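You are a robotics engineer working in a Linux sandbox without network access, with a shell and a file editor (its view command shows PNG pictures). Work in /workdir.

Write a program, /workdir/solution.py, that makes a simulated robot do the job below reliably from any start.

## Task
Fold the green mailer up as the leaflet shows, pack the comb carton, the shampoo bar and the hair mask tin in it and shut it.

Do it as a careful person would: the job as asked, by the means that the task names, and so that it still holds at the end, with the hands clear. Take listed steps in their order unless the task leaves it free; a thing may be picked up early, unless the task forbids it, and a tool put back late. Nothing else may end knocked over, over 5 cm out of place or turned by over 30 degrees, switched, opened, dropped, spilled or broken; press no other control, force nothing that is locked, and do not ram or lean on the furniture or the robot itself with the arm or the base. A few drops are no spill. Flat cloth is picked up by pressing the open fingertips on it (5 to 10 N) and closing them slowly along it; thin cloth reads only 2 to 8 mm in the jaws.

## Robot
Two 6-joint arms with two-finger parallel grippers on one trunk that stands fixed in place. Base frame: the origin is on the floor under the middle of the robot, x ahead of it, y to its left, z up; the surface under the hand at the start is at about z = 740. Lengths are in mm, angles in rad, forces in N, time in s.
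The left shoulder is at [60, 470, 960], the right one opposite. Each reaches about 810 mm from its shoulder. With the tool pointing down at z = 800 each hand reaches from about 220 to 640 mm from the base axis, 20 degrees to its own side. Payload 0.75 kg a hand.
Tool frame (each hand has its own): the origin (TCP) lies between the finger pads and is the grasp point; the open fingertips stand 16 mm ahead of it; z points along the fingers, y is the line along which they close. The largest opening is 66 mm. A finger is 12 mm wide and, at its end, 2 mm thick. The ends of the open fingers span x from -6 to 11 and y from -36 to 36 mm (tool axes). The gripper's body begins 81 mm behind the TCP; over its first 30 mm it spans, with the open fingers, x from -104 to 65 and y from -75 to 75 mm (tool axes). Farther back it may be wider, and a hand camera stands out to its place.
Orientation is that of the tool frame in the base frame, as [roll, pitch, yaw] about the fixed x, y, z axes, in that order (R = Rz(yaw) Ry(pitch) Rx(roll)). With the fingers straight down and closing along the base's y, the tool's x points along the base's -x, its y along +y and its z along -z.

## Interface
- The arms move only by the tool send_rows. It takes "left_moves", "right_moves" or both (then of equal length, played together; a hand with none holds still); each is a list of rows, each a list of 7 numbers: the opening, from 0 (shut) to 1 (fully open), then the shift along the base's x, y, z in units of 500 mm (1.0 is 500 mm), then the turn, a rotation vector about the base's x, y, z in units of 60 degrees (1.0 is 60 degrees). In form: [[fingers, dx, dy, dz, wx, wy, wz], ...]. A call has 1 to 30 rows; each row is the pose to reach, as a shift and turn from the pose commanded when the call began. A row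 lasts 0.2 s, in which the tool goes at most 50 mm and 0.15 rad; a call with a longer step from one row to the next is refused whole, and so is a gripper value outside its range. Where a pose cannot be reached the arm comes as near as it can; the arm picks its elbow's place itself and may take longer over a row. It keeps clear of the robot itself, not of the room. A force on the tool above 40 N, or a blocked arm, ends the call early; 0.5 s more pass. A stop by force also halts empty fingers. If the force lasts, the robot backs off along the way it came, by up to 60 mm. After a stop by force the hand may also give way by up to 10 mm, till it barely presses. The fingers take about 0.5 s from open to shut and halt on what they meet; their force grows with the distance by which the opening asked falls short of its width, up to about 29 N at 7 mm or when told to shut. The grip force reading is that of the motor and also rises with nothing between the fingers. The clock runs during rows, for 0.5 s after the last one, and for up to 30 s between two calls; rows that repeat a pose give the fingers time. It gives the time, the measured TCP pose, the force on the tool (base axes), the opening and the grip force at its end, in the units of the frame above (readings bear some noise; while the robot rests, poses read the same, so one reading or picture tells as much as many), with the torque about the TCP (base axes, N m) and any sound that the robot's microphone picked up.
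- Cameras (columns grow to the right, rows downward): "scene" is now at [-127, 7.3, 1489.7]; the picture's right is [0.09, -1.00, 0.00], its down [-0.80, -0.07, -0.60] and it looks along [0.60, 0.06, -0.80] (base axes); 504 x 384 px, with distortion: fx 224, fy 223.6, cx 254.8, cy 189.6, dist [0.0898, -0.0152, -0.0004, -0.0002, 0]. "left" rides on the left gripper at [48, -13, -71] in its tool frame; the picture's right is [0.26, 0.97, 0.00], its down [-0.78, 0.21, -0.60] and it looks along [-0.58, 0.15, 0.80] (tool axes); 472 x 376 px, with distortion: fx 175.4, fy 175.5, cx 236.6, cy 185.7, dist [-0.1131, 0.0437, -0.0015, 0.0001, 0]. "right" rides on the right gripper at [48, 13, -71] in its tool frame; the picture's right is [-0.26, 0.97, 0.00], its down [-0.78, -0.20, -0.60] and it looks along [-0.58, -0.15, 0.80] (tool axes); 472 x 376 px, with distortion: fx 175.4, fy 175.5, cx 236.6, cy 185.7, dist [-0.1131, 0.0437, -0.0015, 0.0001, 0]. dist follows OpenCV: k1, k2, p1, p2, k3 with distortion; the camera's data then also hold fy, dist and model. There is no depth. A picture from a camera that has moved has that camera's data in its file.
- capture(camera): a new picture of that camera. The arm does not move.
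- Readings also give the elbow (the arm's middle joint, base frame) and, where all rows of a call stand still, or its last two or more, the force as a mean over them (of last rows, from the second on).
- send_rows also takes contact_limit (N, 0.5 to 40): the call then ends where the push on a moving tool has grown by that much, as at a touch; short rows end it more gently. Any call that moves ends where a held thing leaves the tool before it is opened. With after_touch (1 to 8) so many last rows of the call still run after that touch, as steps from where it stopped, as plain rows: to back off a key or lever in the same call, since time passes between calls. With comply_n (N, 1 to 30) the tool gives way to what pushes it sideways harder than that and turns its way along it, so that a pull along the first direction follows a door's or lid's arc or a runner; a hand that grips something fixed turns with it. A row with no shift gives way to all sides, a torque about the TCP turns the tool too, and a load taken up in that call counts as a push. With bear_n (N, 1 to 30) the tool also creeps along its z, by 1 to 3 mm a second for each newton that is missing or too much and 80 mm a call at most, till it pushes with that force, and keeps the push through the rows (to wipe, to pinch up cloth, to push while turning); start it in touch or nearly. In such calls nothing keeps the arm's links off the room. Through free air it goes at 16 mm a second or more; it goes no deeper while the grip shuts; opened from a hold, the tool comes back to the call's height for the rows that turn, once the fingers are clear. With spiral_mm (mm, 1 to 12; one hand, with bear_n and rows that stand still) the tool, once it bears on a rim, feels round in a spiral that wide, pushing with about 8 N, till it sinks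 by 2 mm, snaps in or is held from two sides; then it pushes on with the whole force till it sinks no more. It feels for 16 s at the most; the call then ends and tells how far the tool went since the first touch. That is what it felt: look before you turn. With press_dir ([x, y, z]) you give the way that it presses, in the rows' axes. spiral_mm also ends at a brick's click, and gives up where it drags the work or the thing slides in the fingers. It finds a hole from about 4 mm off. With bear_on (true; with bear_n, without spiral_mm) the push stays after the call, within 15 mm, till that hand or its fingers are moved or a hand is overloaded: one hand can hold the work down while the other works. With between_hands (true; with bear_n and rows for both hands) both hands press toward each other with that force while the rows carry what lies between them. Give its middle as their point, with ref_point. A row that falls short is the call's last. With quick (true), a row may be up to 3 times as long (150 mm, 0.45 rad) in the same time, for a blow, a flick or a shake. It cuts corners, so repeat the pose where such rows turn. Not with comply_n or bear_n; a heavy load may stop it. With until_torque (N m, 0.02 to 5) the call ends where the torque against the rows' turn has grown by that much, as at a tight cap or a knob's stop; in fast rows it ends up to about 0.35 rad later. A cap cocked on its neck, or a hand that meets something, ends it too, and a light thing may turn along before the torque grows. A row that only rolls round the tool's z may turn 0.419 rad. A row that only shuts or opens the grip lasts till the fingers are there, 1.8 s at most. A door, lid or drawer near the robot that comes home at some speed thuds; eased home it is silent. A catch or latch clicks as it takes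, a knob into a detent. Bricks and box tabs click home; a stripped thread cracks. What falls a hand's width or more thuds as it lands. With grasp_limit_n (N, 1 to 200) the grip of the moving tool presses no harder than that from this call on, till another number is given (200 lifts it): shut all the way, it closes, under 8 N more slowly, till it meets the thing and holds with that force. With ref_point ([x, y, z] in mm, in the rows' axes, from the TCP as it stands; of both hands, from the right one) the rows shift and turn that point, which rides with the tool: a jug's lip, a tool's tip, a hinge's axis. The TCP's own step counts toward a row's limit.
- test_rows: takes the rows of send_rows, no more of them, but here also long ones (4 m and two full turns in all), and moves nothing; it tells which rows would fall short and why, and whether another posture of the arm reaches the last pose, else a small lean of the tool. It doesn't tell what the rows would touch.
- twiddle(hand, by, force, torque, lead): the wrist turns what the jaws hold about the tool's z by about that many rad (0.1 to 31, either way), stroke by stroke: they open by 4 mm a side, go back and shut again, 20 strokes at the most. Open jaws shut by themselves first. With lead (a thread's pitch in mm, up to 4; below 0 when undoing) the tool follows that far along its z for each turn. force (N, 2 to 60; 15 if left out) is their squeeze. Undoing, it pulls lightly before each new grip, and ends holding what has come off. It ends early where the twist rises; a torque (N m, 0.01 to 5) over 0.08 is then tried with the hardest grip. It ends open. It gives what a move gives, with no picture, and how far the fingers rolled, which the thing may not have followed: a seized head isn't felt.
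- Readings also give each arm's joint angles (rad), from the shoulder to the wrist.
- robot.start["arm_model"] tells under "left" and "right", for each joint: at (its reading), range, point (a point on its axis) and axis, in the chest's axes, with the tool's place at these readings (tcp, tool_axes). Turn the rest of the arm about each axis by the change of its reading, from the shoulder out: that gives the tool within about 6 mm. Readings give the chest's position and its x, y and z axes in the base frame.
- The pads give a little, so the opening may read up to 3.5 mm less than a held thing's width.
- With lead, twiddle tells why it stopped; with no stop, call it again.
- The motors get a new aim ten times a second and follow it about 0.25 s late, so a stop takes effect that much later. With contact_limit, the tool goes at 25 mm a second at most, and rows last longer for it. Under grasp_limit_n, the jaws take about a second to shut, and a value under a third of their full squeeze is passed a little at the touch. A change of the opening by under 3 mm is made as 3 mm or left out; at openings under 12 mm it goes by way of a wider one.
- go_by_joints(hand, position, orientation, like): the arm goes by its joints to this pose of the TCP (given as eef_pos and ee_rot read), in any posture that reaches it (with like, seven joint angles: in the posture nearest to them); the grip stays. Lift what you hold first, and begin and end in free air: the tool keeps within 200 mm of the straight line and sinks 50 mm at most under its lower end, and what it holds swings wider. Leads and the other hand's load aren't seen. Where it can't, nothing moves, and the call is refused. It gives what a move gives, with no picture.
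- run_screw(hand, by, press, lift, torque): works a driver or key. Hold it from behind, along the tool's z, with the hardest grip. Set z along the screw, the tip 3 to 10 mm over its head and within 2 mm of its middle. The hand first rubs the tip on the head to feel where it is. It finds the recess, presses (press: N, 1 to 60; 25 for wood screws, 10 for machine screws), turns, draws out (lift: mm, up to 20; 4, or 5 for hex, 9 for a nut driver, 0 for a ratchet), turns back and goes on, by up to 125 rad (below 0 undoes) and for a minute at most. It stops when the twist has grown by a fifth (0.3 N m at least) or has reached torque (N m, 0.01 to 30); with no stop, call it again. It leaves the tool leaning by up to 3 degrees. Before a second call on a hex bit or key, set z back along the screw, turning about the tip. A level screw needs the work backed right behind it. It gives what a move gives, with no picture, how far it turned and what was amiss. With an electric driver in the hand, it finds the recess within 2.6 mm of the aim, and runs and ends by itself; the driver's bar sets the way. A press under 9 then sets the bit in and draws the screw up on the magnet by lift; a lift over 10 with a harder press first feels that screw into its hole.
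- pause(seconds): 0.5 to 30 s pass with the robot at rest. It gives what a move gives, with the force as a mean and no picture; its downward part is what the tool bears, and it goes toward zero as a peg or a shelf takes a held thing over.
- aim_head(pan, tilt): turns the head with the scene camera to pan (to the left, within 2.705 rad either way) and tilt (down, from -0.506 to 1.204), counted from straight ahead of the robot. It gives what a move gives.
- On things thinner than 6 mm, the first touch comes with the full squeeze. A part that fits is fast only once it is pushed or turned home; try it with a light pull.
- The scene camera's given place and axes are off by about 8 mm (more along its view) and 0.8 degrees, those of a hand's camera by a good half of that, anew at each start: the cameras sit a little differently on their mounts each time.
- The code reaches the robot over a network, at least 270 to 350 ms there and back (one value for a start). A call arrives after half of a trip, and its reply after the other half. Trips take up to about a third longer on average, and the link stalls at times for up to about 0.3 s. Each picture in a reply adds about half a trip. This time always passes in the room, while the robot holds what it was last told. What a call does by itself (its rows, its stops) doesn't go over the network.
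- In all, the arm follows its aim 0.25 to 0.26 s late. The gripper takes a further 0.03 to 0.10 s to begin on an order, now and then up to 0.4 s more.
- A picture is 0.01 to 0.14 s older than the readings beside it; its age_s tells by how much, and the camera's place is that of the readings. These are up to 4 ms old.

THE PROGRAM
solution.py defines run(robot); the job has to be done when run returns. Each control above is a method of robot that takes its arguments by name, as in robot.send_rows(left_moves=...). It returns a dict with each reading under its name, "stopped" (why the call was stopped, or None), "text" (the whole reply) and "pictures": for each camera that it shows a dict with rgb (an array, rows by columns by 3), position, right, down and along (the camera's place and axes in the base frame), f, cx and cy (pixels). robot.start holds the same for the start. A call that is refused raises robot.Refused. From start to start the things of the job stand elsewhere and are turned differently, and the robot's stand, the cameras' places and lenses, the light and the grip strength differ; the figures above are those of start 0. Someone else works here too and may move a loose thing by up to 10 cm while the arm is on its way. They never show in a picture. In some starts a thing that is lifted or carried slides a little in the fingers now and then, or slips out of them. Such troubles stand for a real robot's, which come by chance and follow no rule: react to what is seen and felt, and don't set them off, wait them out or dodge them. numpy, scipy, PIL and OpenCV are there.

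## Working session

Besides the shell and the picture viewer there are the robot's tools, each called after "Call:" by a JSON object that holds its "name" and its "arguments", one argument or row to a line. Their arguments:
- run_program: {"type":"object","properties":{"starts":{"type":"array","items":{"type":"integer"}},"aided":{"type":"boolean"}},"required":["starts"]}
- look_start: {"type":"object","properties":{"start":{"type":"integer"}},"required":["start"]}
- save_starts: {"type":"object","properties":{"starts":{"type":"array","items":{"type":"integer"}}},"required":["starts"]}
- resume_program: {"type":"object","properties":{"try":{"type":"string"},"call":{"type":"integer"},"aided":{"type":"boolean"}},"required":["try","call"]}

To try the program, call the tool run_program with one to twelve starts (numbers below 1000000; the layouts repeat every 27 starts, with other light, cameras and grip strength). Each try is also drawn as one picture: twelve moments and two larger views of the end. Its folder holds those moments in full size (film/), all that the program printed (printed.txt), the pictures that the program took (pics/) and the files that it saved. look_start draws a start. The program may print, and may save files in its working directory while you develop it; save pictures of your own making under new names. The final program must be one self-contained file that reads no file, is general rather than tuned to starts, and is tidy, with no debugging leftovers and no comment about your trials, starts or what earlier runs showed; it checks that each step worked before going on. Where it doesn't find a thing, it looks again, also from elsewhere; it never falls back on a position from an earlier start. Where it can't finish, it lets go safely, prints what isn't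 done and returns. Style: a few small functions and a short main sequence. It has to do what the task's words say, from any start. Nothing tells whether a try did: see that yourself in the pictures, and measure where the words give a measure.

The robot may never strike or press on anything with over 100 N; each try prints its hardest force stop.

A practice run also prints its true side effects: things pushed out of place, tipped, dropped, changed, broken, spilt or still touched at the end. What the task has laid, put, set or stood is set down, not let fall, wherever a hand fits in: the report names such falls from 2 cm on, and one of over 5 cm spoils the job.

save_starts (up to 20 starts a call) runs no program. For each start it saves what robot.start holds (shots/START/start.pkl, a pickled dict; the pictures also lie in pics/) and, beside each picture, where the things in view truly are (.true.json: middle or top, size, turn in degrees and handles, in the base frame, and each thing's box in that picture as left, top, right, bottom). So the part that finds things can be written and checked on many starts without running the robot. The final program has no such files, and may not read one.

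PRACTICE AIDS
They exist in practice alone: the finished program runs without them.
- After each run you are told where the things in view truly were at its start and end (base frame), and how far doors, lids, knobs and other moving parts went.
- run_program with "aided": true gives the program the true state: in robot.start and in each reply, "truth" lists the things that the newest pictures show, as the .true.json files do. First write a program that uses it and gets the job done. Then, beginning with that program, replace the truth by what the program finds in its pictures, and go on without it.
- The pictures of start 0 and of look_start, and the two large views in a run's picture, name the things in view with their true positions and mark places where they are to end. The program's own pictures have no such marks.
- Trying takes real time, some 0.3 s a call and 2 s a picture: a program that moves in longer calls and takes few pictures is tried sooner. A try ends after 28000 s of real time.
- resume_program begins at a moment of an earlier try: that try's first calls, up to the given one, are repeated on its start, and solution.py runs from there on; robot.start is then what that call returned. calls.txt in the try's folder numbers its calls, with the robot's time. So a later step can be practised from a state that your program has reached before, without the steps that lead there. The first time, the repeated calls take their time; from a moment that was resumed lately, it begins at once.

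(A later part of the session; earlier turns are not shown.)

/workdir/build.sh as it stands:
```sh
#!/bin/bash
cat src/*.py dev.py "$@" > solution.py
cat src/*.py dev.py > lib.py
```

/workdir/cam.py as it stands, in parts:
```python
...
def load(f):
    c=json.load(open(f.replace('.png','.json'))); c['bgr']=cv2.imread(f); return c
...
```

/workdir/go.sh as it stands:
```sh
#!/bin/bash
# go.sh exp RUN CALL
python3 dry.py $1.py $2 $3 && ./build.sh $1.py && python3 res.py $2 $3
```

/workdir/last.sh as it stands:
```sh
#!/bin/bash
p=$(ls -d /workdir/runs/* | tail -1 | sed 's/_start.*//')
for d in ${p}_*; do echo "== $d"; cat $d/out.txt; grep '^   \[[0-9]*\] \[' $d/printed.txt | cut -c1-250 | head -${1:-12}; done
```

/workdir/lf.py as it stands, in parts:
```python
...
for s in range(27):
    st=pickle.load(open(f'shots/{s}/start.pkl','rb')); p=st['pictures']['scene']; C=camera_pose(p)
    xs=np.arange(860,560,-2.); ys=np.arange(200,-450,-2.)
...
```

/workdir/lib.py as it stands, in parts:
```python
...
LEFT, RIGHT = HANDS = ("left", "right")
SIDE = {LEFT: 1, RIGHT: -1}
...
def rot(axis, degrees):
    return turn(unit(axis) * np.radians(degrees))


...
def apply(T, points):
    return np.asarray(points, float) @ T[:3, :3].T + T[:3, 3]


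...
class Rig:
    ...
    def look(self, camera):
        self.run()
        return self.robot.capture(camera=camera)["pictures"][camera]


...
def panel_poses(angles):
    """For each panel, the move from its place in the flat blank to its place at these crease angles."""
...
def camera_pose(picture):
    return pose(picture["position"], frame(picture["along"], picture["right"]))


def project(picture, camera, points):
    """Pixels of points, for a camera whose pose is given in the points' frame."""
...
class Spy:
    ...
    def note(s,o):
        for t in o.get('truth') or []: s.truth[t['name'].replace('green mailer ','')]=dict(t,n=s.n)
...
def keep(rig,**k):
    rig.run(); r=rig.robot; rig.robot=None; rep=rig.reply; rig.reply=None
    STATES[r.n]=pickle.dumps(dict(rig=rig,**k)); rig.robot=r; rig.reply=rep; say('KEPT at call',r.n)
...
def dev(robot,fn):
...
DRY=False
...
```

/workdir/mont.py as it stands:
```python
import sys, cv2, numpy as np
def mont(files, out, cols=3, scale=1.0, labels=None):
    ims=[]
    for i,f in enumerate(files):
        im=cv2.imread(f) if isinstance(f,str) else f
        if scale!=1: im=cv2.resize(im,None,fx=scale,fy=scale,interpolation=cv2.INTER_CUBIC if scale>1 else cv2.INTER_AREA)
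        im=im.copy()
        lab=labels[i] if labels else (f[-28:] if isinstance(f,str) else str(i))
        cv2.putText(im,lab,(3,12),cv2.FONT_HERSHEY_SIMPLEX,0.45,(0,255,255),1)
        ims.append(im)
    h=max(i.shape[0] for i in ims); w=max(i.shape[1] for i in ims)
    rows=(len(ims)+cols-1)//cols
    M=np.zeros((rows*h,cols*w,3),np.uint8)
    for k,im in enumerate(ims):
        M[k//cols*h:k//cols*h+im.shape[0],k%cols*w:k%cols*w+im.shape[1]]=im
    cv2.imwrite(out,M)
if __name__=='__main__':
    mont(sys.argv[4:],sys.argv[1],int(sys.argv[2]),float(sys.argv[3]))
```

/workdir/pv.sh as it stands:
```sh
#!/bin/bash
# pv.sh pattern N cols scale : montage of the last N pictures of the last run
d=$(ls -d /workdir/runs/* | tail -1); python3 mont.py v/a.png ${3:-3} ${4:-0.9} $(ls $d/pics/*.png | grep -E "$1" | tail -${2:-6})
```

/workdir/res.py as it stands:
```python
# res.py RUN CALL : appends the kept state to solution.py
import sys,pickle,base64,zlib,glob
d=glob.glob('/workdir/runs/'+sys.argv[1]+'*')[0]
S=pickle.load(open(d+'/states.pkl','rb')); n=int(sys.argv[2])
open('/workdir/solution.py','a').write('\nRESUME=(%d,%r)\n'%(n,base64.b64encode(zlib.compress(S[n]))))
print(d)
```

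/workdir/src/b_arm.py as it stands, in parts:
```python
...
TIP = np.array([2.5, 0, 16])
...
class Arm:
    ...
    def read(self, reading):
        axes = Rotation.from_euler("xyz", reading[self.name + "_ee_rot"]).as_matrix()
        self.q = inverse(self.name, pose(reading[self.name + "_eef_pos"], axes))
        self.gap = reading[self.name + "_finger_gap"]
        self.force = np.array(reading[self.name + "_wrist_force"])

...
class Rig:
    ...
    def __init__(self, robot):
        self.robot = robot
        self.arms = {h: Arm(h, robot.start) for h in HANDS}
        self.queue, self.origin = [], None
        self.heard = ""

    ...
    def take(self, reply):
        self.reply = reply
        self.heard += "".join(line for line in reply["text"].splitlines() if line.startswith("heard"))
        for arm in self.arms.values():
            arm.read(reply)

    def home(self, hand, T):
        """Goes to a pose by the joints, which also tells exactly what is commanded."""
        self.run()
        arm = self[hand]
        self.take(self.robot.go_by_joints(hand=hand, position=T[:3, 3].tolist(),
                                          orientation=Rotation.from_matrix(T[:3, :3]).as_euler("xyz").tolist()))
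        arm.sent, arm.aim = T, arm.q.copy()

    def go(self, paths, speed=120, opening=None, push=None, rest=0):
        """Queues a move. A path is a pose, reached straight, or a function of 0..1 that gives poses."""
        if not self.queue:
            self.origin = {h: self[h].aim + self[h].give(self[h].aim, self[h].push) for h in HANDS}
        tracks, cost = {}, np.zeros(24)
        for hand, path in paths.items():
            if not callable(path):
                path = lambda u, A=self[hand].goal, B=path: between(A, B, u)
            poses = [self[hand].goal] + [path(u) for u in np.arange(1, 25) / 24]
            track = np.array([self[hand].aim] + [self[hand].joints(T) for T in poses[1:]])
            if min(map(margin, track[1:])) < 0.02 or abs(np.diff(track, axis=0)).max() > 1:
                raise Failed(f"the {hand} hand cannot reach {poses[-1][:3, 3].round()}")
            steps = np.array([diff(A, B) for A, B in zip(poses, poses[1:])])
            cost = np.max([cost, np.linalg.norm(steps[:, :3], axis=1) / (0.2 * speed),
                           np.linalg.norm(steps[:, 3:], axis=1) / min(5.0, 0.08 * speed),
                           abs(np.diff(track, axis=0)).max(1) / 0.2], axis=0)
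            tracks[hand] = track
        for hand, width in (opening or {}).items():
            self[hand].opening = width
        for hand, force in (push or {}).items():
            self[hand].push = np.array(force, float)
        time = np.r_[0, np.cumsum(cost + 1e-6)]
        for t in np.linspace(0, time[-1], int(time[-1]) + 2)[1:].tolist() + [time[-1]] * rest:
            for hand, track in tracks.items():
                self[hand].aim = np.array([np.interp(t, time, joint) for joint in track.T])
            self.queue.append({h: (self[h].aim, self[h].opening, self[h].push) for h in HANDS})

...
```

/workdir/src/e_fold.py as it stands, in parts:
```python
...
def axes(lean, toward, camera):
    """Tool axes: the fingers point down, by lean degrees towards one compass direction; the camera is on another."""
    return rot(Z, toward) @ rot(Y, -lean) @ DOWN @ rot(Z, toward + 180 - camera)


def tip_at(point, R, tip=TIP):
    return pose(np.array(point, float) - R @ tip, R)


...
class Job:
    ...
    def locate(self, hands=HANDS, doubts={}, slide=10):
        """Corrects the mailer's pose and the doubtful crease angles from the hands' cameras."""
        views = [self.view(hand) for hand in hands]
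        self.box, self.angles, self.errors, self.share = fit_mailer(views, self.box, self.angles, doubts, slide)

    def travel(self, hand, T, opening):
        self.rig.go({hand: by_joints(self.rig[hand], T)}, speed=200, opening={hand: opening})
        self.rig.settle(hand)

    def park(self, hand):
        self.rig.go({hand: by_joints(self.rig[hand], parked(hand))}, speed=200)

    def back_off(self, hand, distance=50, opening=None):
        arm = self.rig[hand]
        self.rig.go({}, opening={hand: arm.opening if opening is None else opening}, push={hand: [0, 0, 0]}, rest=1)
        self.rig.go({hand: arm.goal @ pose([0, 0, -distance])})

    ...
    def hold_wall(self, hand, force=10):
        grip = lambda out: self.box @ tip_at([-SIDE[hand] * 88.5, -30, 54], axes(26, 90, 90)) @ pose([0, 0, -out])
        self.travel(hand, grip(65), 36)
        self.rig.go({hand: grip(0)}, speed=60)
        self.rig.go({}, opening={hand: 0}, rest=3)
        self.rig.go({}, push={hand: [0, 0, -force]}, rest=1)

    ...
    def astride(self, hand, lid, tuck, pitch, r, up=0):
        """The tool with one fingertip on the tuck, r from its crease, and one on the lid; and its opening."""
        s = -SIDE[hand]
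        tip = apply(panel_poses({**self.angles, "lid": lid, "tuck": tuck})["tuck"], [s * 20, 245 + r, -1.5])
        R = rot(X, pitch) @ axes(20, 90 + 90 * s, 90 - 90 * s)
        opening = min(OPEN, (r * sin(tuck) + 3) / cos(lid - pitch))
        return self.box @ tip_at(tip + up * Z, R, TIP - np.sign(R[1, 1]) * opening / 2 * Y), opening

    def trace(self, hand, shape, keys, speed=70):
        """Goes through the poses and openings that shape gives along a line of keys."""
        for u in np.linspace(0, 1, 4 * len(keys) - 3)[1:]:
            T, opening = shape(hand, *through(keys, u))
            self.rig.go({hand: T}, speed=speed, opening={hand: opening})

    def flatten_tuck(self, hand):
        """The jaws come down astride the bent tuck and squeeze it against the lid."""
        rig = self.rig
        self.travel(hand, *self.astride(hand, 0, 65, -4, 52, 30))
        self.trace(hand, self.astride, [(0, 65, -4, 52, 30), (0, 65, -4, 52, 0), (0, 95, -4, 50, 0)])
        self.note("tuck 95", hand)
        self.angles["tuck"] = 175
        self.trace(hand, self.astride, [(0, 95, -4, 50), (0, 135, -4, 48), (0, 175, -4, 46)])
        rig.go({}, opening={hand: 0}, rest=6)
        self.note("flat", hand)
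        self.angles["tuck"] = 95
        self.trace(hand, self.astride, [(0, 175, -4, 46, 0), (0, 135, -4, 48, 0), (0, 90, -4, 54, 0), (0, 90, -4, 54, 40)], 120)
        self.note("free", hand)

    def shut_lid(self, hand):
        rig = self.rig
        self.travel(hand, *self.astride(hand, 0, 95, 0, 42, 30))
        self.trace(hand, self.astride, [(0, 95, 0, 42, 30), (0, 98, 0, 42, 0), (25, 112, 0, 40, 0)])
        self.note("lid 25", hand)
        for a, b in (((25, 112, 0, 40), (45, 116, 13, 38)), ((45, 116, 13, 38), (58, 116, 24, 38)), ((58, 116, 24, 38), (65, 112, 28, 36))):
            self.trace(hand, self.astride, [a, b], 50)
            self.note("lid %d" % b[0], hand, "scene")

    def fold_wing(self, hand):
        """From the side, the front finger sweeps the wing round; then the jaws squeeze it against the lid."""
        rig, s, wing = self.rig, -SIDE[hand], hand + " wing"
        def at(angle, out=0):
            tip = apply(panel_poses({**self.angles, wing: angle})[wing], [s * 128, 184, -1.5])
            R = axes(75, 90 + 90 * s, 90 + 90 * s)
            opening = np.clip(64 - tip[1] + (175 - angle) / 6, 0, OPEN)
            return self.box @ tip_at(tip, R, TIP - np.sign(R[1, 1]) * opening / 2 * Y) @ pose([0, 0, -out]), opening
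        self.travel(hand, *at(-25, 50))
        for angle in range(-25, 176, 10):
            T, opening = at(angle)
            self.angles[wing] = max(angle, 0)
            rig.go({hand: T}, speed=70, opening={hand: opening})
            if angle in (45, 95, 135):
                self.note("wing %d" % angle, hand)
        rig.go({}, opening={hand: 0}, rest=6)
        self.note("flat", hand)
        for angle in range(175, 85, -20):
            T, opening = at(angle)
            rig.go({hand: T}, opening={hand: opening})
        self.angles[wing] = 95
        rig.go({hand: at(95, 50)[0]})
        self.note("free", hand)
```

```bash
cd /workdir && python3 - <<'E'
s=open('src/b_arm.py').read()
a=s.index('    def home(self'); b=s.index('    def go(self')
s=s[:a]+'''    def command(self, hand, T):
        """Commands a pose outright, where rows can only shift what was commanded before."""
        self.take(self.robot.go_by_joints(hand=hand, position=T[:3, 3].tolist(), like=self.reply[hand + "_joint angles"],
                                          orientation=Rotation.from_matrix(T[:3, :3]).as_euler("xyz").tolist()))
        self[hand].sent = T

    def home(self, hand, T):
        self.run()
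        self.command(hand, T)
        self[hand].aim = self[hand].q.copy()

'''+s[b:]
s=s.replace('''            return max(1, int(re.search(r"row (\\d+)", stop)[1]) - 1)
''','''            row, hand = re.search(r"row (\\d+) \\((\\w+)", stop).groups()
            done = max(1, int(row) - 1)
            self.command(hand, rows[done - 1][hand][1])
            return done
''').replace('''        self.queue, self.origin = [], None
''','''        self.queue, self.origin, self.reply = [], None, robot.start
''')
open('src/b_arm.py','w').write(s)
s=open('src/e_fold.py').read()
a=s.index('    def shut_lid'); b=s.index('    def fold_wing')
s=s[:a]+'''    def on_lid(self, hand, lid, pitch, opening, up=0):
        """The tool with its hind fingertip on the lid; and its opening."""
        s = -SIDE[hand]
        tip = apply(panel_poses({**self.angles, "lid": lid})["lid"], [s * 20, 207, -1.5])
        R = rot(X, pitch) @ axes(20, 90 + 90 * s, 90 - 90 * s)
        return self.box @ tip_at(tip + up * Z, R, TIP + np.sign(R[1, 1]) * opening / 2 * Y), opening

    def shut_lid(self, hand):
        rig = self.rig
        self.travel(hand, *self.astride(hand, 0, 95, 0, 42, 30))
        self.trace(hand, self.astride, [(0, 95, 0, 42, 30), (0, 98, 0, 42, 0), (25, 112, 0, 40, 0)])
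        self.note("lid 25", hand)
        for a, b in (((25, 112, 0, 40), (45, 116, 12, 38)), ((45, 116, 12, 38), (58, 116, 18, 38)), ((58, 116, 18, 38), (70, 114, 22, 36))):
            rig.go({}, push={hand: [0, 0, -4]})
            self.trace(hand, self.astride, [a, b], 50)
            self.note("lid %d" % b[0], hand, LEFT)
        self.trace(hand, self.on_lid, [(70, 22, 52), (70, 20, 66)], 30)
        self.note("opened", hand, LEFT)
        self.trace(hand, self.on_lid, [(70, 20, 66), (80, 15, 66)], 30)
        self.note("80", hand, LEFT)
        self.trace(hand, self.on_lid, [(80, 15, 66), (90, 15, 66)], 30)
        self.note("90", hand, LEFT)
        for force in (10, 18):
            rig.go({}, push={hand: [0, 0, -force]}, rest=4)
            self.note("push %d" % force, hand, LEFT)
        rig.go({}, push={hand: [0, 0, 0]}, rest=1)
        rig.go({hand: self.on_lid(hand, 90, 15, 66, 60)[0]}, speed=40)
        self.note("off", hand, LEFT, "scene")

'''+s[b:]
open('src/e_fold.py','w').write(s)
E
cat > e36.py <<'E'
def main(rig,j):
    j.travel(LEFT,j.box@tip_at([-240,-60,100],axes(50,0,0)),66); j.locate(HANDS)
    j.shut_lid(RIGHT); keep(rig,j=j)
def run(robot): dev(robot,main)
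E
./go.sh e36 054 273 | grep -v "{'r.plat'"
```

```text
   10s lid 25 {'r.fing-lid': 1, 'r.fing-tuck': 0} 
   11s lid 45 {'r.fing-tuck': 0} 
   12s lid 58 {'r.fing-tuck': 0, 'r.rail-tuck': 4} 
   13s lid 70 {'r.fing-tuck': 0, 'r.rail-tuck': 0, 'r.fing-right wing': 7} 
   15s opened {'r.fing-tuck': 0, 'r.rail-tuck': 0, 'r.fing-right wing': 9} 
   15s 80 {'r.fing-tuck': 4, 'r.fing-right wing': 4, 'r.rail-tuck': 0, 'r.rail-right wing': 8} 
   16s 90 {'r.fing-tuck': 7, 'r.fing-right wing': 2, 'r.rail-tuck': 0, 'r.rail-right wing': 0} 
   20s off {'r.fing-tuck': 2, 'r.rail-tuck': 0, 'r.fing-right wing': 5} 
rows time 20.200000000000003
/workdir/runs/054_start9
```

Call:
{"name": "resume_program", "arguments": {
  "try": "runs/054_start9",
  "call": 273,
  "aided": true
}}

```text
start 9: the program ran to its end; ended at 643 s after 34 calls; force stops 0; side effects: none; picture: runs/055_start9/film.png
truly, at the start (base frame, mm): green mailer middle [345.0, -78.0, 741.0], turned -98.0 degrees; comb carton middle [568.0, 249.0, 748.0], turned 157.0 degrees; green mailer inside top [349.0, -79.0, 743.0], turned -98.0 degrees; shampoo bar middle [431.0, 246.0, 750.0], turned 174.0 degrees; hair mask tin middle [485.0, 117.0, 749.0], turned -18.0 degrees; green mailer left inner wall middle [374.0, 126.0, 741.0], turned to 0.0 degrees (shut 90.0, open 0.0); green mailer front wall middle [252.0, -65.0, 741.0], turned to 0.0 degrees (shut 90.0, open 0.0); green mailer back wall middle [439.0, -91.0, 741.0], turned to -0.0 degrees (shut 90.0, open 0.0); green mailer right outer wall middle [327.0, -206.0, 741.0], turned to -0.0 degrees (shut 90.0, open 0.0); green mailer left wall top middle [368.0, 88.0, 741.0], turned to 0.0 degrees (shut 90.0, open 0.0);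 green mailer right front ear middle [237.0, -180.0, 741.0], turned to -0.0 degrees (shut 90.0, open 0.0); green mailer right back ear middle [421.0, -206.0, 741.0], turned to 0.0 degrees (shut 90.0, open 0.0); green mailer right wall top middle [322.0, -244.0, 741.0], turned to 0.0 degrees (shut 90.0, open 0.0); green mailer left outer wall middle [363.0, 50.0, 741.0], turned to -0.0 degrees (shut 90.0, open 0.0); green mailer left front ear middle [269.0, 50.0, 741.0], turned to -0.0 degrees (shut 90.0, open 0.0); green mailer left back ear middle [453.0, 24.0, 741.0], turned to 0.0 degrees (shut 90.0, open 0.0)
truly, at the end (base frame, mm): green mailer middle [401.0, -15.0, 741.0], turned -92.0 degrees; comb carton middle [568.0, 249.0, 748.0], turned 157.0 degrees; shampoo bar middle [431.0, 246.0, 750.0], turned 174.0 degrees; hair mask tin middle [637.0, 0.0, 749.0], turned -3.0 degrees; green mailer tuck flap middle [348.0, -13.0, 819.0], turned to 104.1 degrees (shut 90.0, open 0.0); green mailer lid middle [405.0, -15.0, 832.0], turned to 69.3 degrees (shut 90.0, open 0.0); green mailer right lid wing middle [393.0, -94.0, 807.0], turned to 96.1 degrees (shut 90.0, open 0.0); green mailer right wall top middle [398.0, -105.0, 813.0], turned to 82.2 degrees (shut 90.0, open 0.0); green mailer front wall middle [342.0, -13.0, 777.0], turned to 89.4 degrees (shut 90.0, open 0.0); green mailer right inner wall middle [398.0, -101.0, 778.0], turned to 97.1 degrees (shut 90.0, open 0.0); green mailer left lid wing middle [398.0, 64.0, 807.0], turned to 96.4 degrees (shut 90.0, open 0.0); green mailer right outer wall middle [398.0, -108.0, 777.0], turned to 89.7 degrees (shut 90.0, open 0.0); green mailer left wall top middle [404.0, 75.0, 813.0], turned to 81.1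 degrees (shut 90.0, open 0.0); green mailer back wall middle [459.0, -17.0, 777.0], turned to 91.1 degrees (shut 90.0, open 0.0); green mailer left inner wall middle [404.0, 71.0, 779.0], turned to 98.3 degrees (shut 90.0, open 0.0); green mailer left outer wall middle [404.0, 79.0, 777.0], turned to 89.7 degrees (shut 90.0, open 0.0)
truly, parts that move: green mailer left inner wall turns from 90 (shut) to 0 (open) degrees: 0 at the start, 0 to 98.3 on the way, 98.3 at the end; green mailer front wall turns from 90 (shut) to 0 (open) degrees: 0 at the start, 0 to 89.5 on the way, 89.4 at the end; green mailer back wall turns from 90 (shut) to 0 (open) degrees: -0 at the start, -0 to 91.1 on the way, 91.1 at the end; green mailer right outer wall turns from 90 (shut) to 0 (open) degrees: -0 at the start, -0 to 89.7 on the way, 89.7 at the end; green mailer left wall top turns from 90 (shut) to 0 (open) degrees: 0 at the start, 0 to 81.1 on the way, 81.1 at the end; green mailer right front ear turns from 90 (shut) to 0 (open) degrees: -0 at the start, -0 to 89.5 on the way, 89.5 at the end; green mailer right back ear turns from 90 (shut) to 0 (open) degrees: 0 at the start, 0 to 89.5 on the way, 89.5 at the end; green mailer right wall top turns from 90 (shut) to 0 (open) degrees: 0 at the start, 0 to 82.2 on the way, 82.2 at the end
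```

```bash
cd /workdir && ./last.sh | sed 's/lfe.. rfe.. lbe.. rbe.. //; s/LO.. LT.. LI.. RO.. RT.. RI.. //; s/| l .*| r/| r/'; ./pv.sh "left" 8 4 0.7
```

```text
== /workdir/runs/055_start9
   [276] moved [-0.7 -0.7 -0.4] sd[1.2 1.1 0.5] fit0.79 err[1.  1.  0.1]
[279 614s] lid 25 box[406, -11, 741] -91 t0 | F89 B91 rbe89 LT81 RO89 RT82 RI97 lid14 lw96 rw96 tuck114 | r [ 19   5 157] e[-1  0  7] F[12 11  1] g44
[282 616s] lid 45 box[414, -12, 741] -90 t0 | F89 B91 rfe89 rbe89 LT81 RO89 RT82 RI97 lid42 lw96 rw96 tuck114 | r [ 20 -18 126] e[ 0 -3  2] F[ 9 13  2] g44
[285 620s] lid 58 box[415, -12, 741] -90 t0 | F89 B91 rfe89 LT81 RO89 RT82 RI97 lid56 lw96 rw96 tuck114 | r [ 20 -24 105] e[ 0 -2  1] F[ 8 13  0] g48
[288 622s] lid 70 box[416, -12, 741] -90 t0 | F89 B91 rfe89 LT81 RO89 RT82 RI97 lid73 lw96 rw96 tuck110 | r [ 21 -27  83] e[ 1 -2 -4] F[1 3 8] g52
[291 626s] opened box[403, -17, 741] -92 t0 | F89 B91 rfe89 LT81 LI98 RO89 RT82 RI97 lid68 lw96 rw96 tuck104 | r [ 24 -44  86] e[ 4 -1 -5] F[ 6  8 -4] g66
[294 628s] 80 box[401, -16, 741] -92 t0 | F89 B91 LT81 LI98 RO89 RT82 RI97 lid79 lw96 rw96 tuck98 | r [ 22 -48  77] e[ 2 -1 -4] F[ -9 -12   4] g66
[297 631s] 90 box[401, -17, 741] -92 t0 | F89 B91 LT81 LI98 RO89 RT82 RI97 lid91 lw96 rw96 tuck96 | r [ 22 -50  65] e[ 2 -1 -3] F[3 2 8] g66
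[300 634s] push 10 box[401, -17, 741] -92 t0 | F89 B91 LT81 LI98 RO89 RT82 RI97 lid91 lw96 rw96 tuck96 | r [ 22 -50  64] e[ 2 -1 -4] F[ 2  1 13] g66
[303 637s] push 18 box[401, -17, 741] -92 t0 | F89 B91 rfe89 LT81 LI98 RO89 RT82 RI97 lid91 lw96 rw96 tuck96 | r [ 23 -50  64] e[ 3 -1 -4] F[ 3  7 19] g66
[307 641s] off box[401, -15, 741] -92 t0 | F89 B91 lfe89 rfe89 LT81 LI98 RO89 RT82 RI97 lid69 lw96 rw96 tuck104 | r [ 20 -49 126] e[ 0  0 -2] F[ 0  0 -8] g66
KEPT at call 307
```

View /workdir/v/a.png

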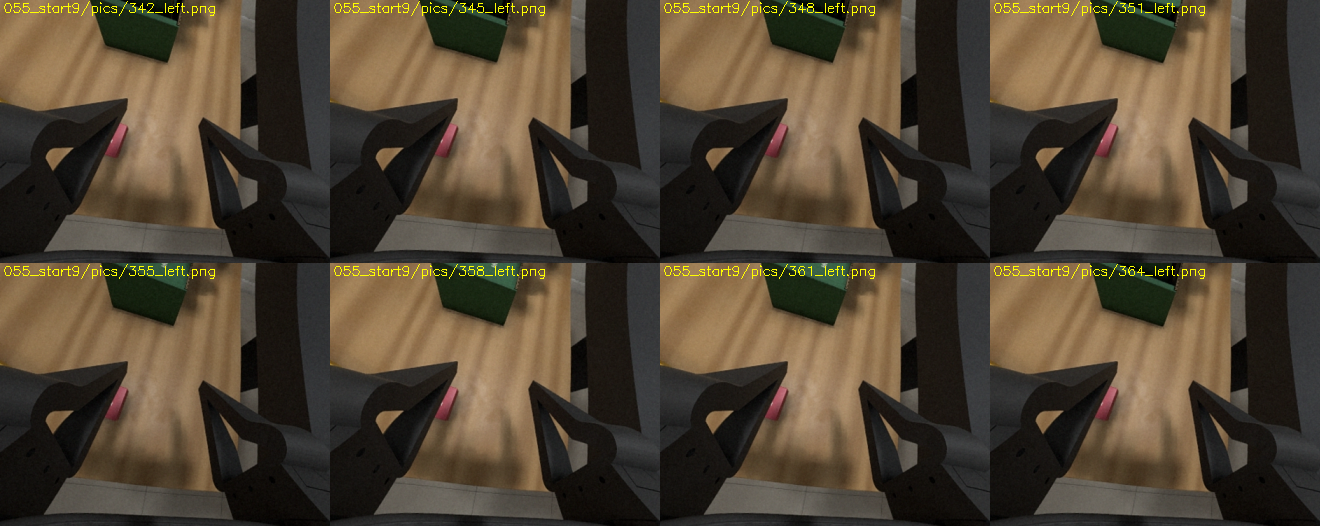

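```bash
cd /workdir && python3 - <<'E'
s=open('src/e_fold.py').read()
a=s.index('    def flatten_tuck'); b=s.index('    def on_lid')
s=s[:a]+s[b:]
a=s.index('    def shut_lid'); b=s.index('    def fold_wing')
s=s[:a]+'''    def shut_lid(self, hand):
        """The jaws come down astride the bent tuck, steer it in behind the front wall, and press the lid home."""
        rig = self.rig
        self.travel(hand, *self.astride(hand, 0, 62, 0, 46, 30))
        keys = [(0, 62, 0, 46, 30), (0, 62, 0, 46, 0), (5, 95, 0, 44, 0), (15, 115, 0, 42, 0), (30, 117, 0, 40, 0),
                (45, 117, 14, 40, 0), (58, 116, 25, 39, 0), (67, 114, 32, 38, 0)]
        for a, b in zip(keys, keys[1:]):
            self.trace(hand, self.astride, [a, b], 50)
            rig.go({}, push={hand: [0, 0, -5]})
            self.note("lid %d %d" % b[:2], hand)
        self.trace(hand, self.on_lid, [(67, 32, 46), (68, 10, 66)], 40)
        self.note("opened", hand, LEFT)
        self.trace(hand, self.on_lid, [(68, 10, 66), (80, 10, 66), (90, 10, 66)], 30)
        self.note("90", hand, LEFT)
        rig.go({}, push={hand: [0, 0, -12]}, rest=6)
        self.note("push", hand, LEFT)
        rig.go({}, push={hand: [0, 0, 0]}, rest=1)
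        rig.go({hand: self.on_lid(hand, 90, 10, 66, 60)[0]}, speed=40)
        self.note("off", hand, LEFT, "scene")

'''+s[b:]
open('src/e_fold.py','w').write(s)
E
cat > e36.py <<'E'
def main(rig,j):
    j.park(RIGHT); j.fold_wing(RIGHT)
    j.back_off(LEFT,80,30); j.park(LEFT); j.park(RIGHT); j.hold_wall(RIGHT); j.fold_wing(LEFT)
    j.back_off(RIGHT,80,30); j.park(RIGHT); j.travel(LEFT,j.box@tip_at([-230,-40,110],axes(85,0,0)),66); j.locate(HANDS,{'tuck':6,'lid':4});  keep(rig,j=j)
    j.shut_lid(RIGHT); keep(rig,j=j)
    if not DRY: rig.robot.pause(seconds=20); j.note('later',LEFT,'scene')
def run(robot): dev(robot,main)
E
./go.sh e36 053 230 | grep -v "{'r.plat'" | grep -v "wing [0-9]* {\|free\|flat"
```

```text
   63s keep {'l.low': 12} 
   67s lid 0 62 {'l.low': 12, 'r.fing-tuck': 8} 
   68s lid 5 95 {'l.low': 12, 'r.fing-tuck': 0, 'r.fing-lid': 6} 
   69s lid 15 115 {'l.low': 12, 'r.fing-lid': 3, 'r.fing-tuck': 0} 
   70s lid 30 117 {'l.low': 12, 'r.fing-lid': 6, 'r.fing-tuck': 0, 'r.rail-tuck': 0, 'r.cam-tuck': 1} 
   71s lid 45 117 {'l.low': 12, 'r.fing-tuck': 0, 'r.rail-tuck': 0, 'r.cam-tuck': 0} 
   72s lid 58 116 {'l.low': 12, 'r.fing-tuck': 0, 'r.rail-tuck': 0} 
   73s lid 67 114 {'l.low': 12} 
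   75s opened {'l.low': 12, 'r.rail-tuck': 0, 'r.fing-right wing': 10} 
   76s 90 {'l.low': 12, 'r.fing-right wing': 2, 'r.rail-tuck': 0, 'r.rail-right wing': 0} 
   78s push {'l.low': 12} 
   80s off {'l.low': 12, 'r.fing-tuck': 2, 'r.rail-tuck': 0, 'r.fing-right wing': 3, 'r.rail-right wing': 6} 
rows time 79.60000000000001
/workdir/runs/053_start9
```

Call:
{"name": "resume_program", "arguments": {
  "try": "runs/053_start9",
  "call": 230,
  "aided": true
}}

```text
start 9: the program ran to its end; ended at 633 s after 63 calls; force stops 0; side effects: none; picture: runs/056_start9/film.png
truly, at the start (base frame, mm): green mailer middle [345.0, -78.0, 741.0], turned -98.0 degrees; comb carton middle [568.0, 249.0, 748.0], turned 157.0 degrees; green mailer inside top [349.0, -79.0, 743.0], turned -98.0 degrees; shampoo bar middle [431.0, 246.0, 750.0], turned 174.0 degrees; hair mask tin middle [485.0, 117.0, 749.0], turned -18.0 degrees; green mailer left inner wall middle [374.0, 126.0, 741.0], turned to 0.0 degrees (shut 90.0, open 0.0); green mailer front wall middle [252.0, -65.0, 741.0], turned to 0.0 degrees (shut 90.0, open 0.0); green mailer back wall middle [439.0, -91.0, 741.0], turned to -0.0 degrees (shut 90.0, open 0.0); green mailer right outer wall middle [327.0, -206.0, 741.0], turned to -0.0 degrees (shut 90.0, open 0.0); green mailer left wall top middle [368.0, 88.0, 741.0], turned to 0.0 degrees (shut 90.0, open 0.0); green mailer right front ear middle [237.0, -180.0, 741.0], turned to -0.0 degrees (shut 90.0, open 0.0); green mailer right back ear middle [421.0, -206.0, 741.0], turned to 0.0 degrees (shut 90.0, open 0.0); green mailer right wall top middle [322.0, -244.0, 741.0], turned to 0.0 degrees (shut 90.0, open 0.0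); green mailer left outer wall middle [363.0, 50.0, 741.0], turned to -0.0 degrees (shut 90.0, open 0.0); green mailer left front ear middle [269.0, 50.0, 741.0], turned to -0.0 degrees (shut 90.0, open 0.0); green mailer left back ear middle [453.0, 24.0, 741.0], turned to 0.0 degrees (shut 90.0, open 0.0)
truly, at the end (base frame, mm): green mailer middle [407.0, -16.0, 741.0], turned -92.0 degrees; comb carton middle [568.0, 249.0, 748.0], turned 157.0 degrees; shampoo bar middle [431.0, 246.0, 750.0], turned 174.0 degrees; hair mask tin middle [637.0, 0.0, 749.0], turned -3.0 degrees; green mailer lid middle [408.0, -16.0, 810.0], turned to 91.2 degrees (shut 90.0, open 0.0); green mailer right wall top middle [404.0, -106.0, 813.0], turned to 82.5 degrees (shut 90.0, open 0.0); green mailer front wall middle [348.0, -14.0, 777.0], turned to 89.3 degrees (shut 90.0, open 0.0); green mailer tuck flap middle [351.0, -14.0, 776.0], turned to 88.4 degrees (shut 90.0, open 0.0); green mailer right lid wing middle [406.0, -95.0, 784.0], turned to 95.8 degrees (shut 90.0, open 0.0); green mailer right inner wall middle [404.0, -102.0, 778.0], turned to 96.9 degrees (shut 90.0, open 0.0); green mailer right outer wall middle [404.0, -109.0, 777.0], turned to 89.7 degrees (shut 90.0, open 0.0); green mailer left wall top middle [411.0, 74.0, 813.0], turned to 81.1 degrees (shut 90.0, open 0.0); green mailer back wall middle [466.0, -18.0, 777.0], turned to 91.1 degrees (shut 90.0, open 0.0); green mailer left inner wall middle [411.0, 70.0, 779.0], turned to 98.3 degrees (shut 90.0, open 0.0); green mailer left outer wall middle [411.0, 78.0, 777.0], turned to 89.7 degrees (shut 90.0, open 0.0); mailer leaflet middle [780.0, -54.0, 873.0], turned -92.0 degrees
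truly, parts that move: green mailer left inner wall turns from 90 (shut) to 0 (open) degrees: 0 at the start, 0 to 99.5 on the way, 98.3 at the end; green mailer front wall turns from 90 (shut) to 0 (open) degrees: 0 at the start, 0 to 89.5 on the way, 89.3 at the end; green mailer back wall turns from 90 (shut) to 0 (open) degrees: -0 at the start, -0 to 91.1 on the way, 91.1 at the end; green mailer right outer wall turns from 90 (shut) to 0 (open) degrees: -0 at the start, -0 to 90.3 on the way, 89.7 at the end; green mailer left wall top turns from 90 (shut) to 0 (open) degrees: 0 at the start, 0 to 81.3 on the way, 81.1 at the end; green mailer right front ear turns from 90 (shut) to 0 (open) degrees: -0 at the start, -0 to 90 on the way, 89.5 at the end; green mailer right back ear turns from 90 (shut) to 0 (open) degrees: 0 at the start, 0 to 90 on the way, 90 at the end; green mailer right wall top turns from 90 (shut) to 0 (open) degrees: 0 at the start, 0 to 82.6 on the way, 82.5 at the end
```

```bash
cd /workdir && ./last.sh | sed 's/lfe.. //; s/rfe.. //; s/lbe.. //; s/rbe.. //; s/[LR][OTI][0-9][0-9] //g; s/| l .*| r/| r/' | grep -v "wing\|flat\|free"; ./pv.sh "left|scene" 6 3 0.8
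```

```text
== /workdir/runs/056_start9
   [262] moved [ 0.   4.2 -0.5] sd[1.3 1.1 0.5] fit0.75 err[ 2.   1.2 -0.2] tuck 65~6(64) lid -0~1(-1)
KEPT at call 262
[265 580s] lid 0 62 box[415, -13, 742] -90 t0 | B90 lw96 rw95 tuck72 | l [-230  -46  110] e[0 0 0] F[-1  0 -1] g66
[267 583s] lid 5 95 box[415, -12, 741] -90 t0 | B90 lid6 lw96 rw95 tuck99 | r [ 23  29 178] e[ 3 -1 -5] F[17 16  4] g47
[269 585s] lid 15 115 box[415, -12, 741] -90 t0 | F89 B91 lid12 lw96 rw95 tuck114 | r [ 22  17 159] e[ 2 -1  0] F[10 10  2] g44
[271 588s] lid 30 117 box[416, -12, 741] -90 t0 | F89 B91 lid26 lw96 rw95 tuck114 | r [ 21   1 145] e[1 0 4] F[12 13  6] g44
[273 590s] lid 45 117 box[416, -11, 741] -90 t0 | F89 B91 lid42 lw96 rw95 tuck114 | r [ 21 -16 125] e[ 1 -1  2] F[ 7 10  4] g44
[275 593s] lid 58 116 box[421, -13, 741] -90 t0 | F89 B91 lid59 lw96 rw95 tuck110 | r [ 22 -25 104] e[ 2 -1 -2] F[ 8 11 -1] g44
[277 596s] lid 67 114 box[422, -14, 741] -90 t0 | F89 B91 lid71 lw96 rw95 tuck102 | r [ 23 -30  86] e[ 3 -1 -6] F[2 2 6] g46
[280 599s] opened box[410, -16, 741] -92 t0 | F88 B91 lid69 lw96 rw95 tuck103 | r [ 24 -44  93] e[ 4 -1 -6] F[ -8 -12   2] g66
[283 602s] 90 box[407, -16, 741] -92 t0 | F89 B91 lid91 lw96 rw95 tuck88 | r [ 23 -51  67] e[ 3 -1 -4] F[ 1  1 10] g66
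[286 606s] push box[407, -16, 741] -92 t0 | F89 B91 lid91 lw96 rw95 tuck88 | r [ 24 -51  67] e[ 3 -1 -4] F[ 2  2 13] g66
[290 610s] off box[407, -16, 741] -92 t0 | F89 B91 lid91 lw96 rw95 tuck88 | r [ 20 -50 130] e[ 0  0 -1] F[ 0  0 -8] g66
KEPT at call 290
[293 632s] later box[407, -16, 741] -92 t0 | F89 B91 lid91 rw95 tuck88 | r [ 20 -50 130] e[ 0  0 -1] F[ 0  0 -8] g66
```

View /workdir/v/a.png

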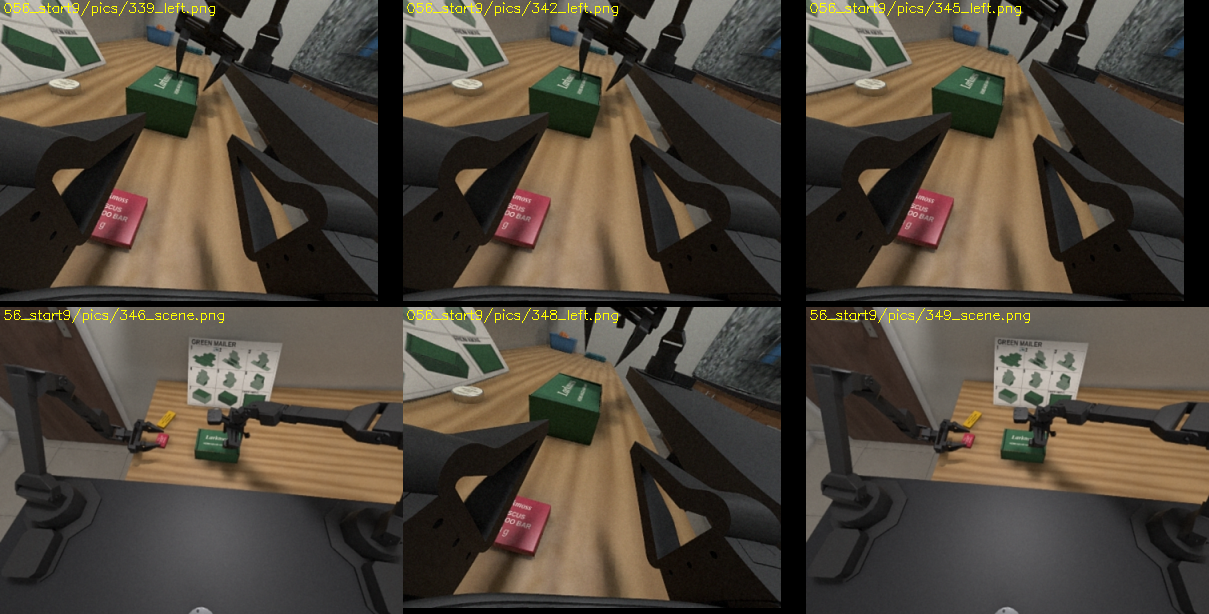

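```bash
cd /workdir && python3 - <<'E'
s=open('src/e_fold.py').read()
a=s.index('        keys = [(0, 62'); b=s.index('        for a, b in zip(keys, keys[1:]):')
s=s[:a]+'''        keys = [(0, 62, 0, 46, 30), (0, 62, 0, 46, 0), (5, 95, 0, 44, 0), (15, 124, 0, 41, 0), (30, 126, 0, 38, 0),
                (45, 126, 17, 38, 0), (58, 126, 28, 38, 0), (66, 124, 33, 37, 0)]
'''+s[b:]
s=s.replace('[(67, 32, 46), (68, 10, 66)]','[(66, 33, 40), (68, 10, 66)]')
open('src/e_fold.py','w').write(s)
E
cat > t.py <<'E'
from lib import *
import json,glob
tiles=[]
for s in range(27):
    st=pickle.load(open(f'shots/{s}/start.pkl','rb')); p=st['pictures']['scene']; C=camera_pose(p)
    xs=np.arange(720,160,-2.); ys=np.arange(380,-140,-2.)
    P=np.stack([*np.meshgrid(xs,ys,indexing='ij'),np.full((len(xs),len(ys)),750.)],-1)
    uv=project(p,C,P).astype(np.float32); im=cv2.remap(p['rgb'],uv[...,0],uv[...,1],cv2.INTER_LINEAR)[...,::-1].copy()
    cv2.putText(im,str(s),(2,14),0,.5,(0,0,255)); tiles.append(cv2.resize(im,None,fx=.85,fy=.85))
    T={t['name']:t for t in json.load(open(glob.glob(f'shots/{s}/pics/*scene.true.json')[0]))['things']}
    print(s,*['%s(%d,%d,%d)'%(n[0],*T[n]['centre'][:2],T[n]['yaw']) if n in T else n[0]+'?' for n in ('green mailer','comb carton','shampoo bar','hair mask tin')],[n for n in T if not n.startswith(('green','comb','sham','hair'))])
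tiles+=[tiles[0]*0]
cv2.imwrite('v/a.png',np.vstack([np.hstack(tiles[i:i+7]) for i in range(0,28,7)]))
E
python3 t.py
```

```text
0 g(324,-136,-124) c(554,147,94) s(281,210,-85) h(388,187,57) []
1 g(344,-108,-99) c(554,131,8) s(320,216,-120) h(486,237,-101) []
2 g(317,-165,-97) c(531,133,-119) s(322,144,-71) h(403,164,-87) []
3 g(343,-100,-106) c(564,165,141) s(304,251,-176) h(441,270,-106) []
4 g(336,-100,-71) c(579,148,-115) s(340,215,106) h(505,260,81) []
5 g(307,-153,-118) c(555,-45,176) s(333,109,79) h(502,80,101) []
6 g(330,-105,-90) c(405,205,-58) s(301,190,-109) h(597,232,55) []
7 g(299,-259,-106) c(603,-47,1) s(407,65,-90) h(457,-37,-37) []
8 g(353,-99,-116) c(586,181,-138) s(316,224,36) h(472,227,7) []
9 g(345,-78,-98) c(568,249,157) s(431,246,174) h(485,117,-18) []
10 g(327,-95,-52) c(444,229,-83) s(557,222,-52) h(345,185,160) []
11 g(388,-117,-119) c(605,161,-67) s(366,145,-83) h(497,172,87) []
12 g(357,-157,-117) c(441,167,-130) s(594,53,-111) h(321,94,-115) []
13 g(300,-200,-109) c(544,-54,172) s(401,115,-41) h(527,161,-67) []
14 g(395,-198,-115) c(409,223,167) s(312,139,-13) h(516,129,-156) []
15 g(319,-130,-63) c(566,238,-43) s(293,233,2) h(386,181,-169) []
16 g(312,-93,-67) c(424,240,-109) s(603,223,-158) h(333,206,160) []
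17 g(290,-83,-103) c(592,120,5) s(332,210,-171) h(489,219,0) []
18 g(289,-91,-72) c(525,113,-7) s(459,200,132) h(367,179,91) []
19 g(269,-62,-91) c(595,198,-150) s(368,247,-87) h(466,175,-77) []
20 g(360,-157,-111) c(654,185,158) s(408,214,-66) h(491,164,5) []
21 g(357,-160,-104) c(633,69,-169) s(480,189,-168) h(510,90,-63) []
22 g(311,-141,-66) c(583,125,166) s(318,187,-94) h(464,178,67) []
23 g(327,-110,-129) c(572,154,-85) s(420,163,152) h(317,179,-165) []
24 g(289,-205,-113) c(524,-18,-133) s(303,149,-119) h(417,211,123) ['mailer leaflet']
25 g(377,-151,-114) c(520,200,15) s(487,109,158) h(364,149,63) []
26 g(363,-148,-111) c(565,137,129) s(353,166,-88) h(454,182,131) []
```

View /workdir/v/a.png

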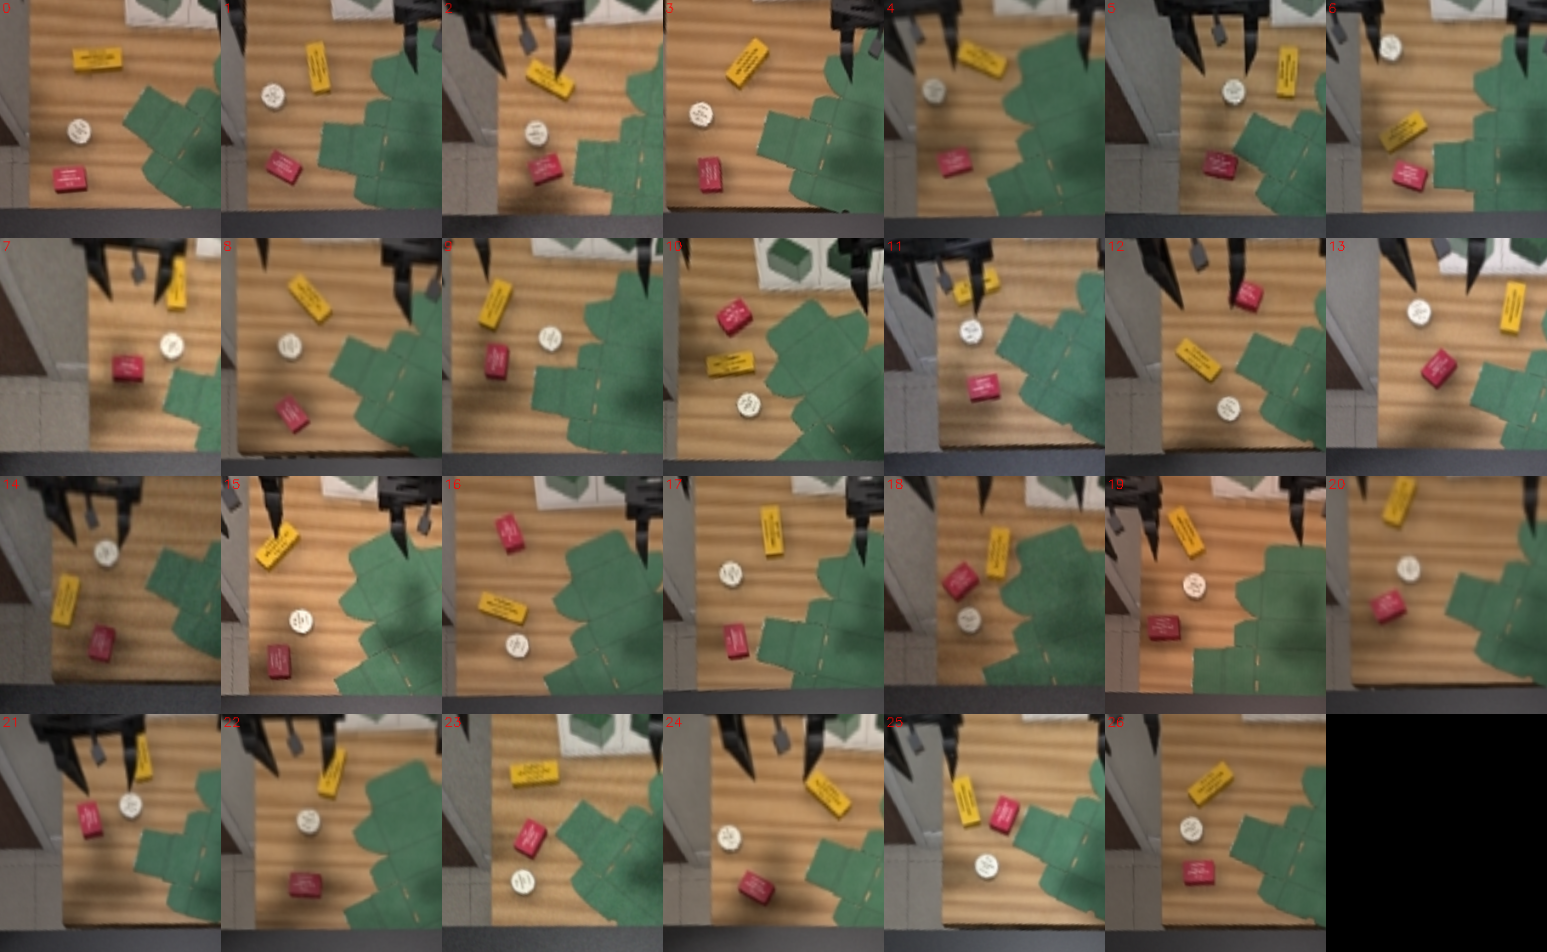

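```bash
cd /workdir && grep -l "peel_ear\|raise_front\|raise_back" e*.py; for f in $(grep -l "peel_ear\|raise_front_wall\|raise_back" e*.py | tail -5); do echo "# $f"; cat $f; done; cat lay.py | head -20
```

```text
e19.py
e20.py
e21.py
e22.py
# e19.py
def main(rig,sv):
    j=newjob(rig,sv)
    j.peel_ear(); j.note('off',RIGHT); j.locate()
    j.pinch_ear(); j.note('upright','scene')
    j.carry(RIGHT,STATION_FRONT,640); j.note('carried'); j.locate()
    keep(rig,j=j)
    G=rig[RIGHT].goal; P=j.box@pose([90,88,0])
    rig.go({RIGHT:P@pose([0,0,45],rot(X,-8))@inv(P)@G}); j.note('lifted','scene',RIGHT)
    say({k:(v['centre'],v.get('tilt')) for k,v in rig.robot.truth.items() if 'front' in k or k in('lid','green mailer')}) if not DRY else 0
    keep(rig,j=j)
def run(robot): dev(robot,main)
# e20.py
def main(rig,j):
    j.raise_front_wall(); j.back_off(RIGHT,90); j.note('off','scene',LEFT); j.locate()
    keep(rig,j=j)
def run(robot): dev(robot,main)
# e21.py
def main(rig,sv):
    j=newjob(rig,sv); j.peel_ear(); j.pinch_ear(); j.carry(RIGHT,STATION_FRONT); j.note('carried')
    j.raise_front_wall(); keep(rig,j=j)
    j.raise_back_wall(); keep(rig,j=j)
def run(robot): dev(robot,main)
# e22.py
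def main(rig,j):
    j.locate(); j.raise_back_wall(); keep(rig,j=j)
def run(robot): dev(robot,main)
import json,glob,numpy as np,cv2
from lib import *
def layout(s):
    d={}
    for f in glob.glob(f'shots/{s}/pics/*.true.json'):
        j=json.load(open(f)); j=j if isinstance(j,list) else j.get('things',j)
        for t in j: d[t['name']]=t
    return d
SIZES={'comb carton':(110,42),'shampoo bar':(72,48),'hair mask tin':(56,56)}
if __name__=='__main__':
    tiles=[]
    for s in range(27):
        d=layout(s); m=d['green mailer']; im=np.full((210,300,3),255,np.uint8)
        P=lambda p:np.int32(np.c_[(400-p[:,1])*.3,(750-p[:,0])*.3])
        B=flat(*m['centre'][:2],m['yaw'])
        for x,y in P(apply(flat(350,-90,-90),RIM)): im[min(max(y,0),209),min(max(x,0),299)]=(255,0,0)
        for x,y in P(apply(B,RIM)): cv2.circle(im,(int(x),int(y)),1,(0,160,0),-1)
        for k,(a,b) in SIZES.items():
            if k in d:
                t=d[k]; cv2.polylines(im,[P(apply(flat(*t['centre'][:2],t['yaw']),[[a/2,b/2,0],[-a/2,b/2,0],[-a/2,-b/2,0],[a/2,-b/2,0]]))],True,(0,0,255))
```

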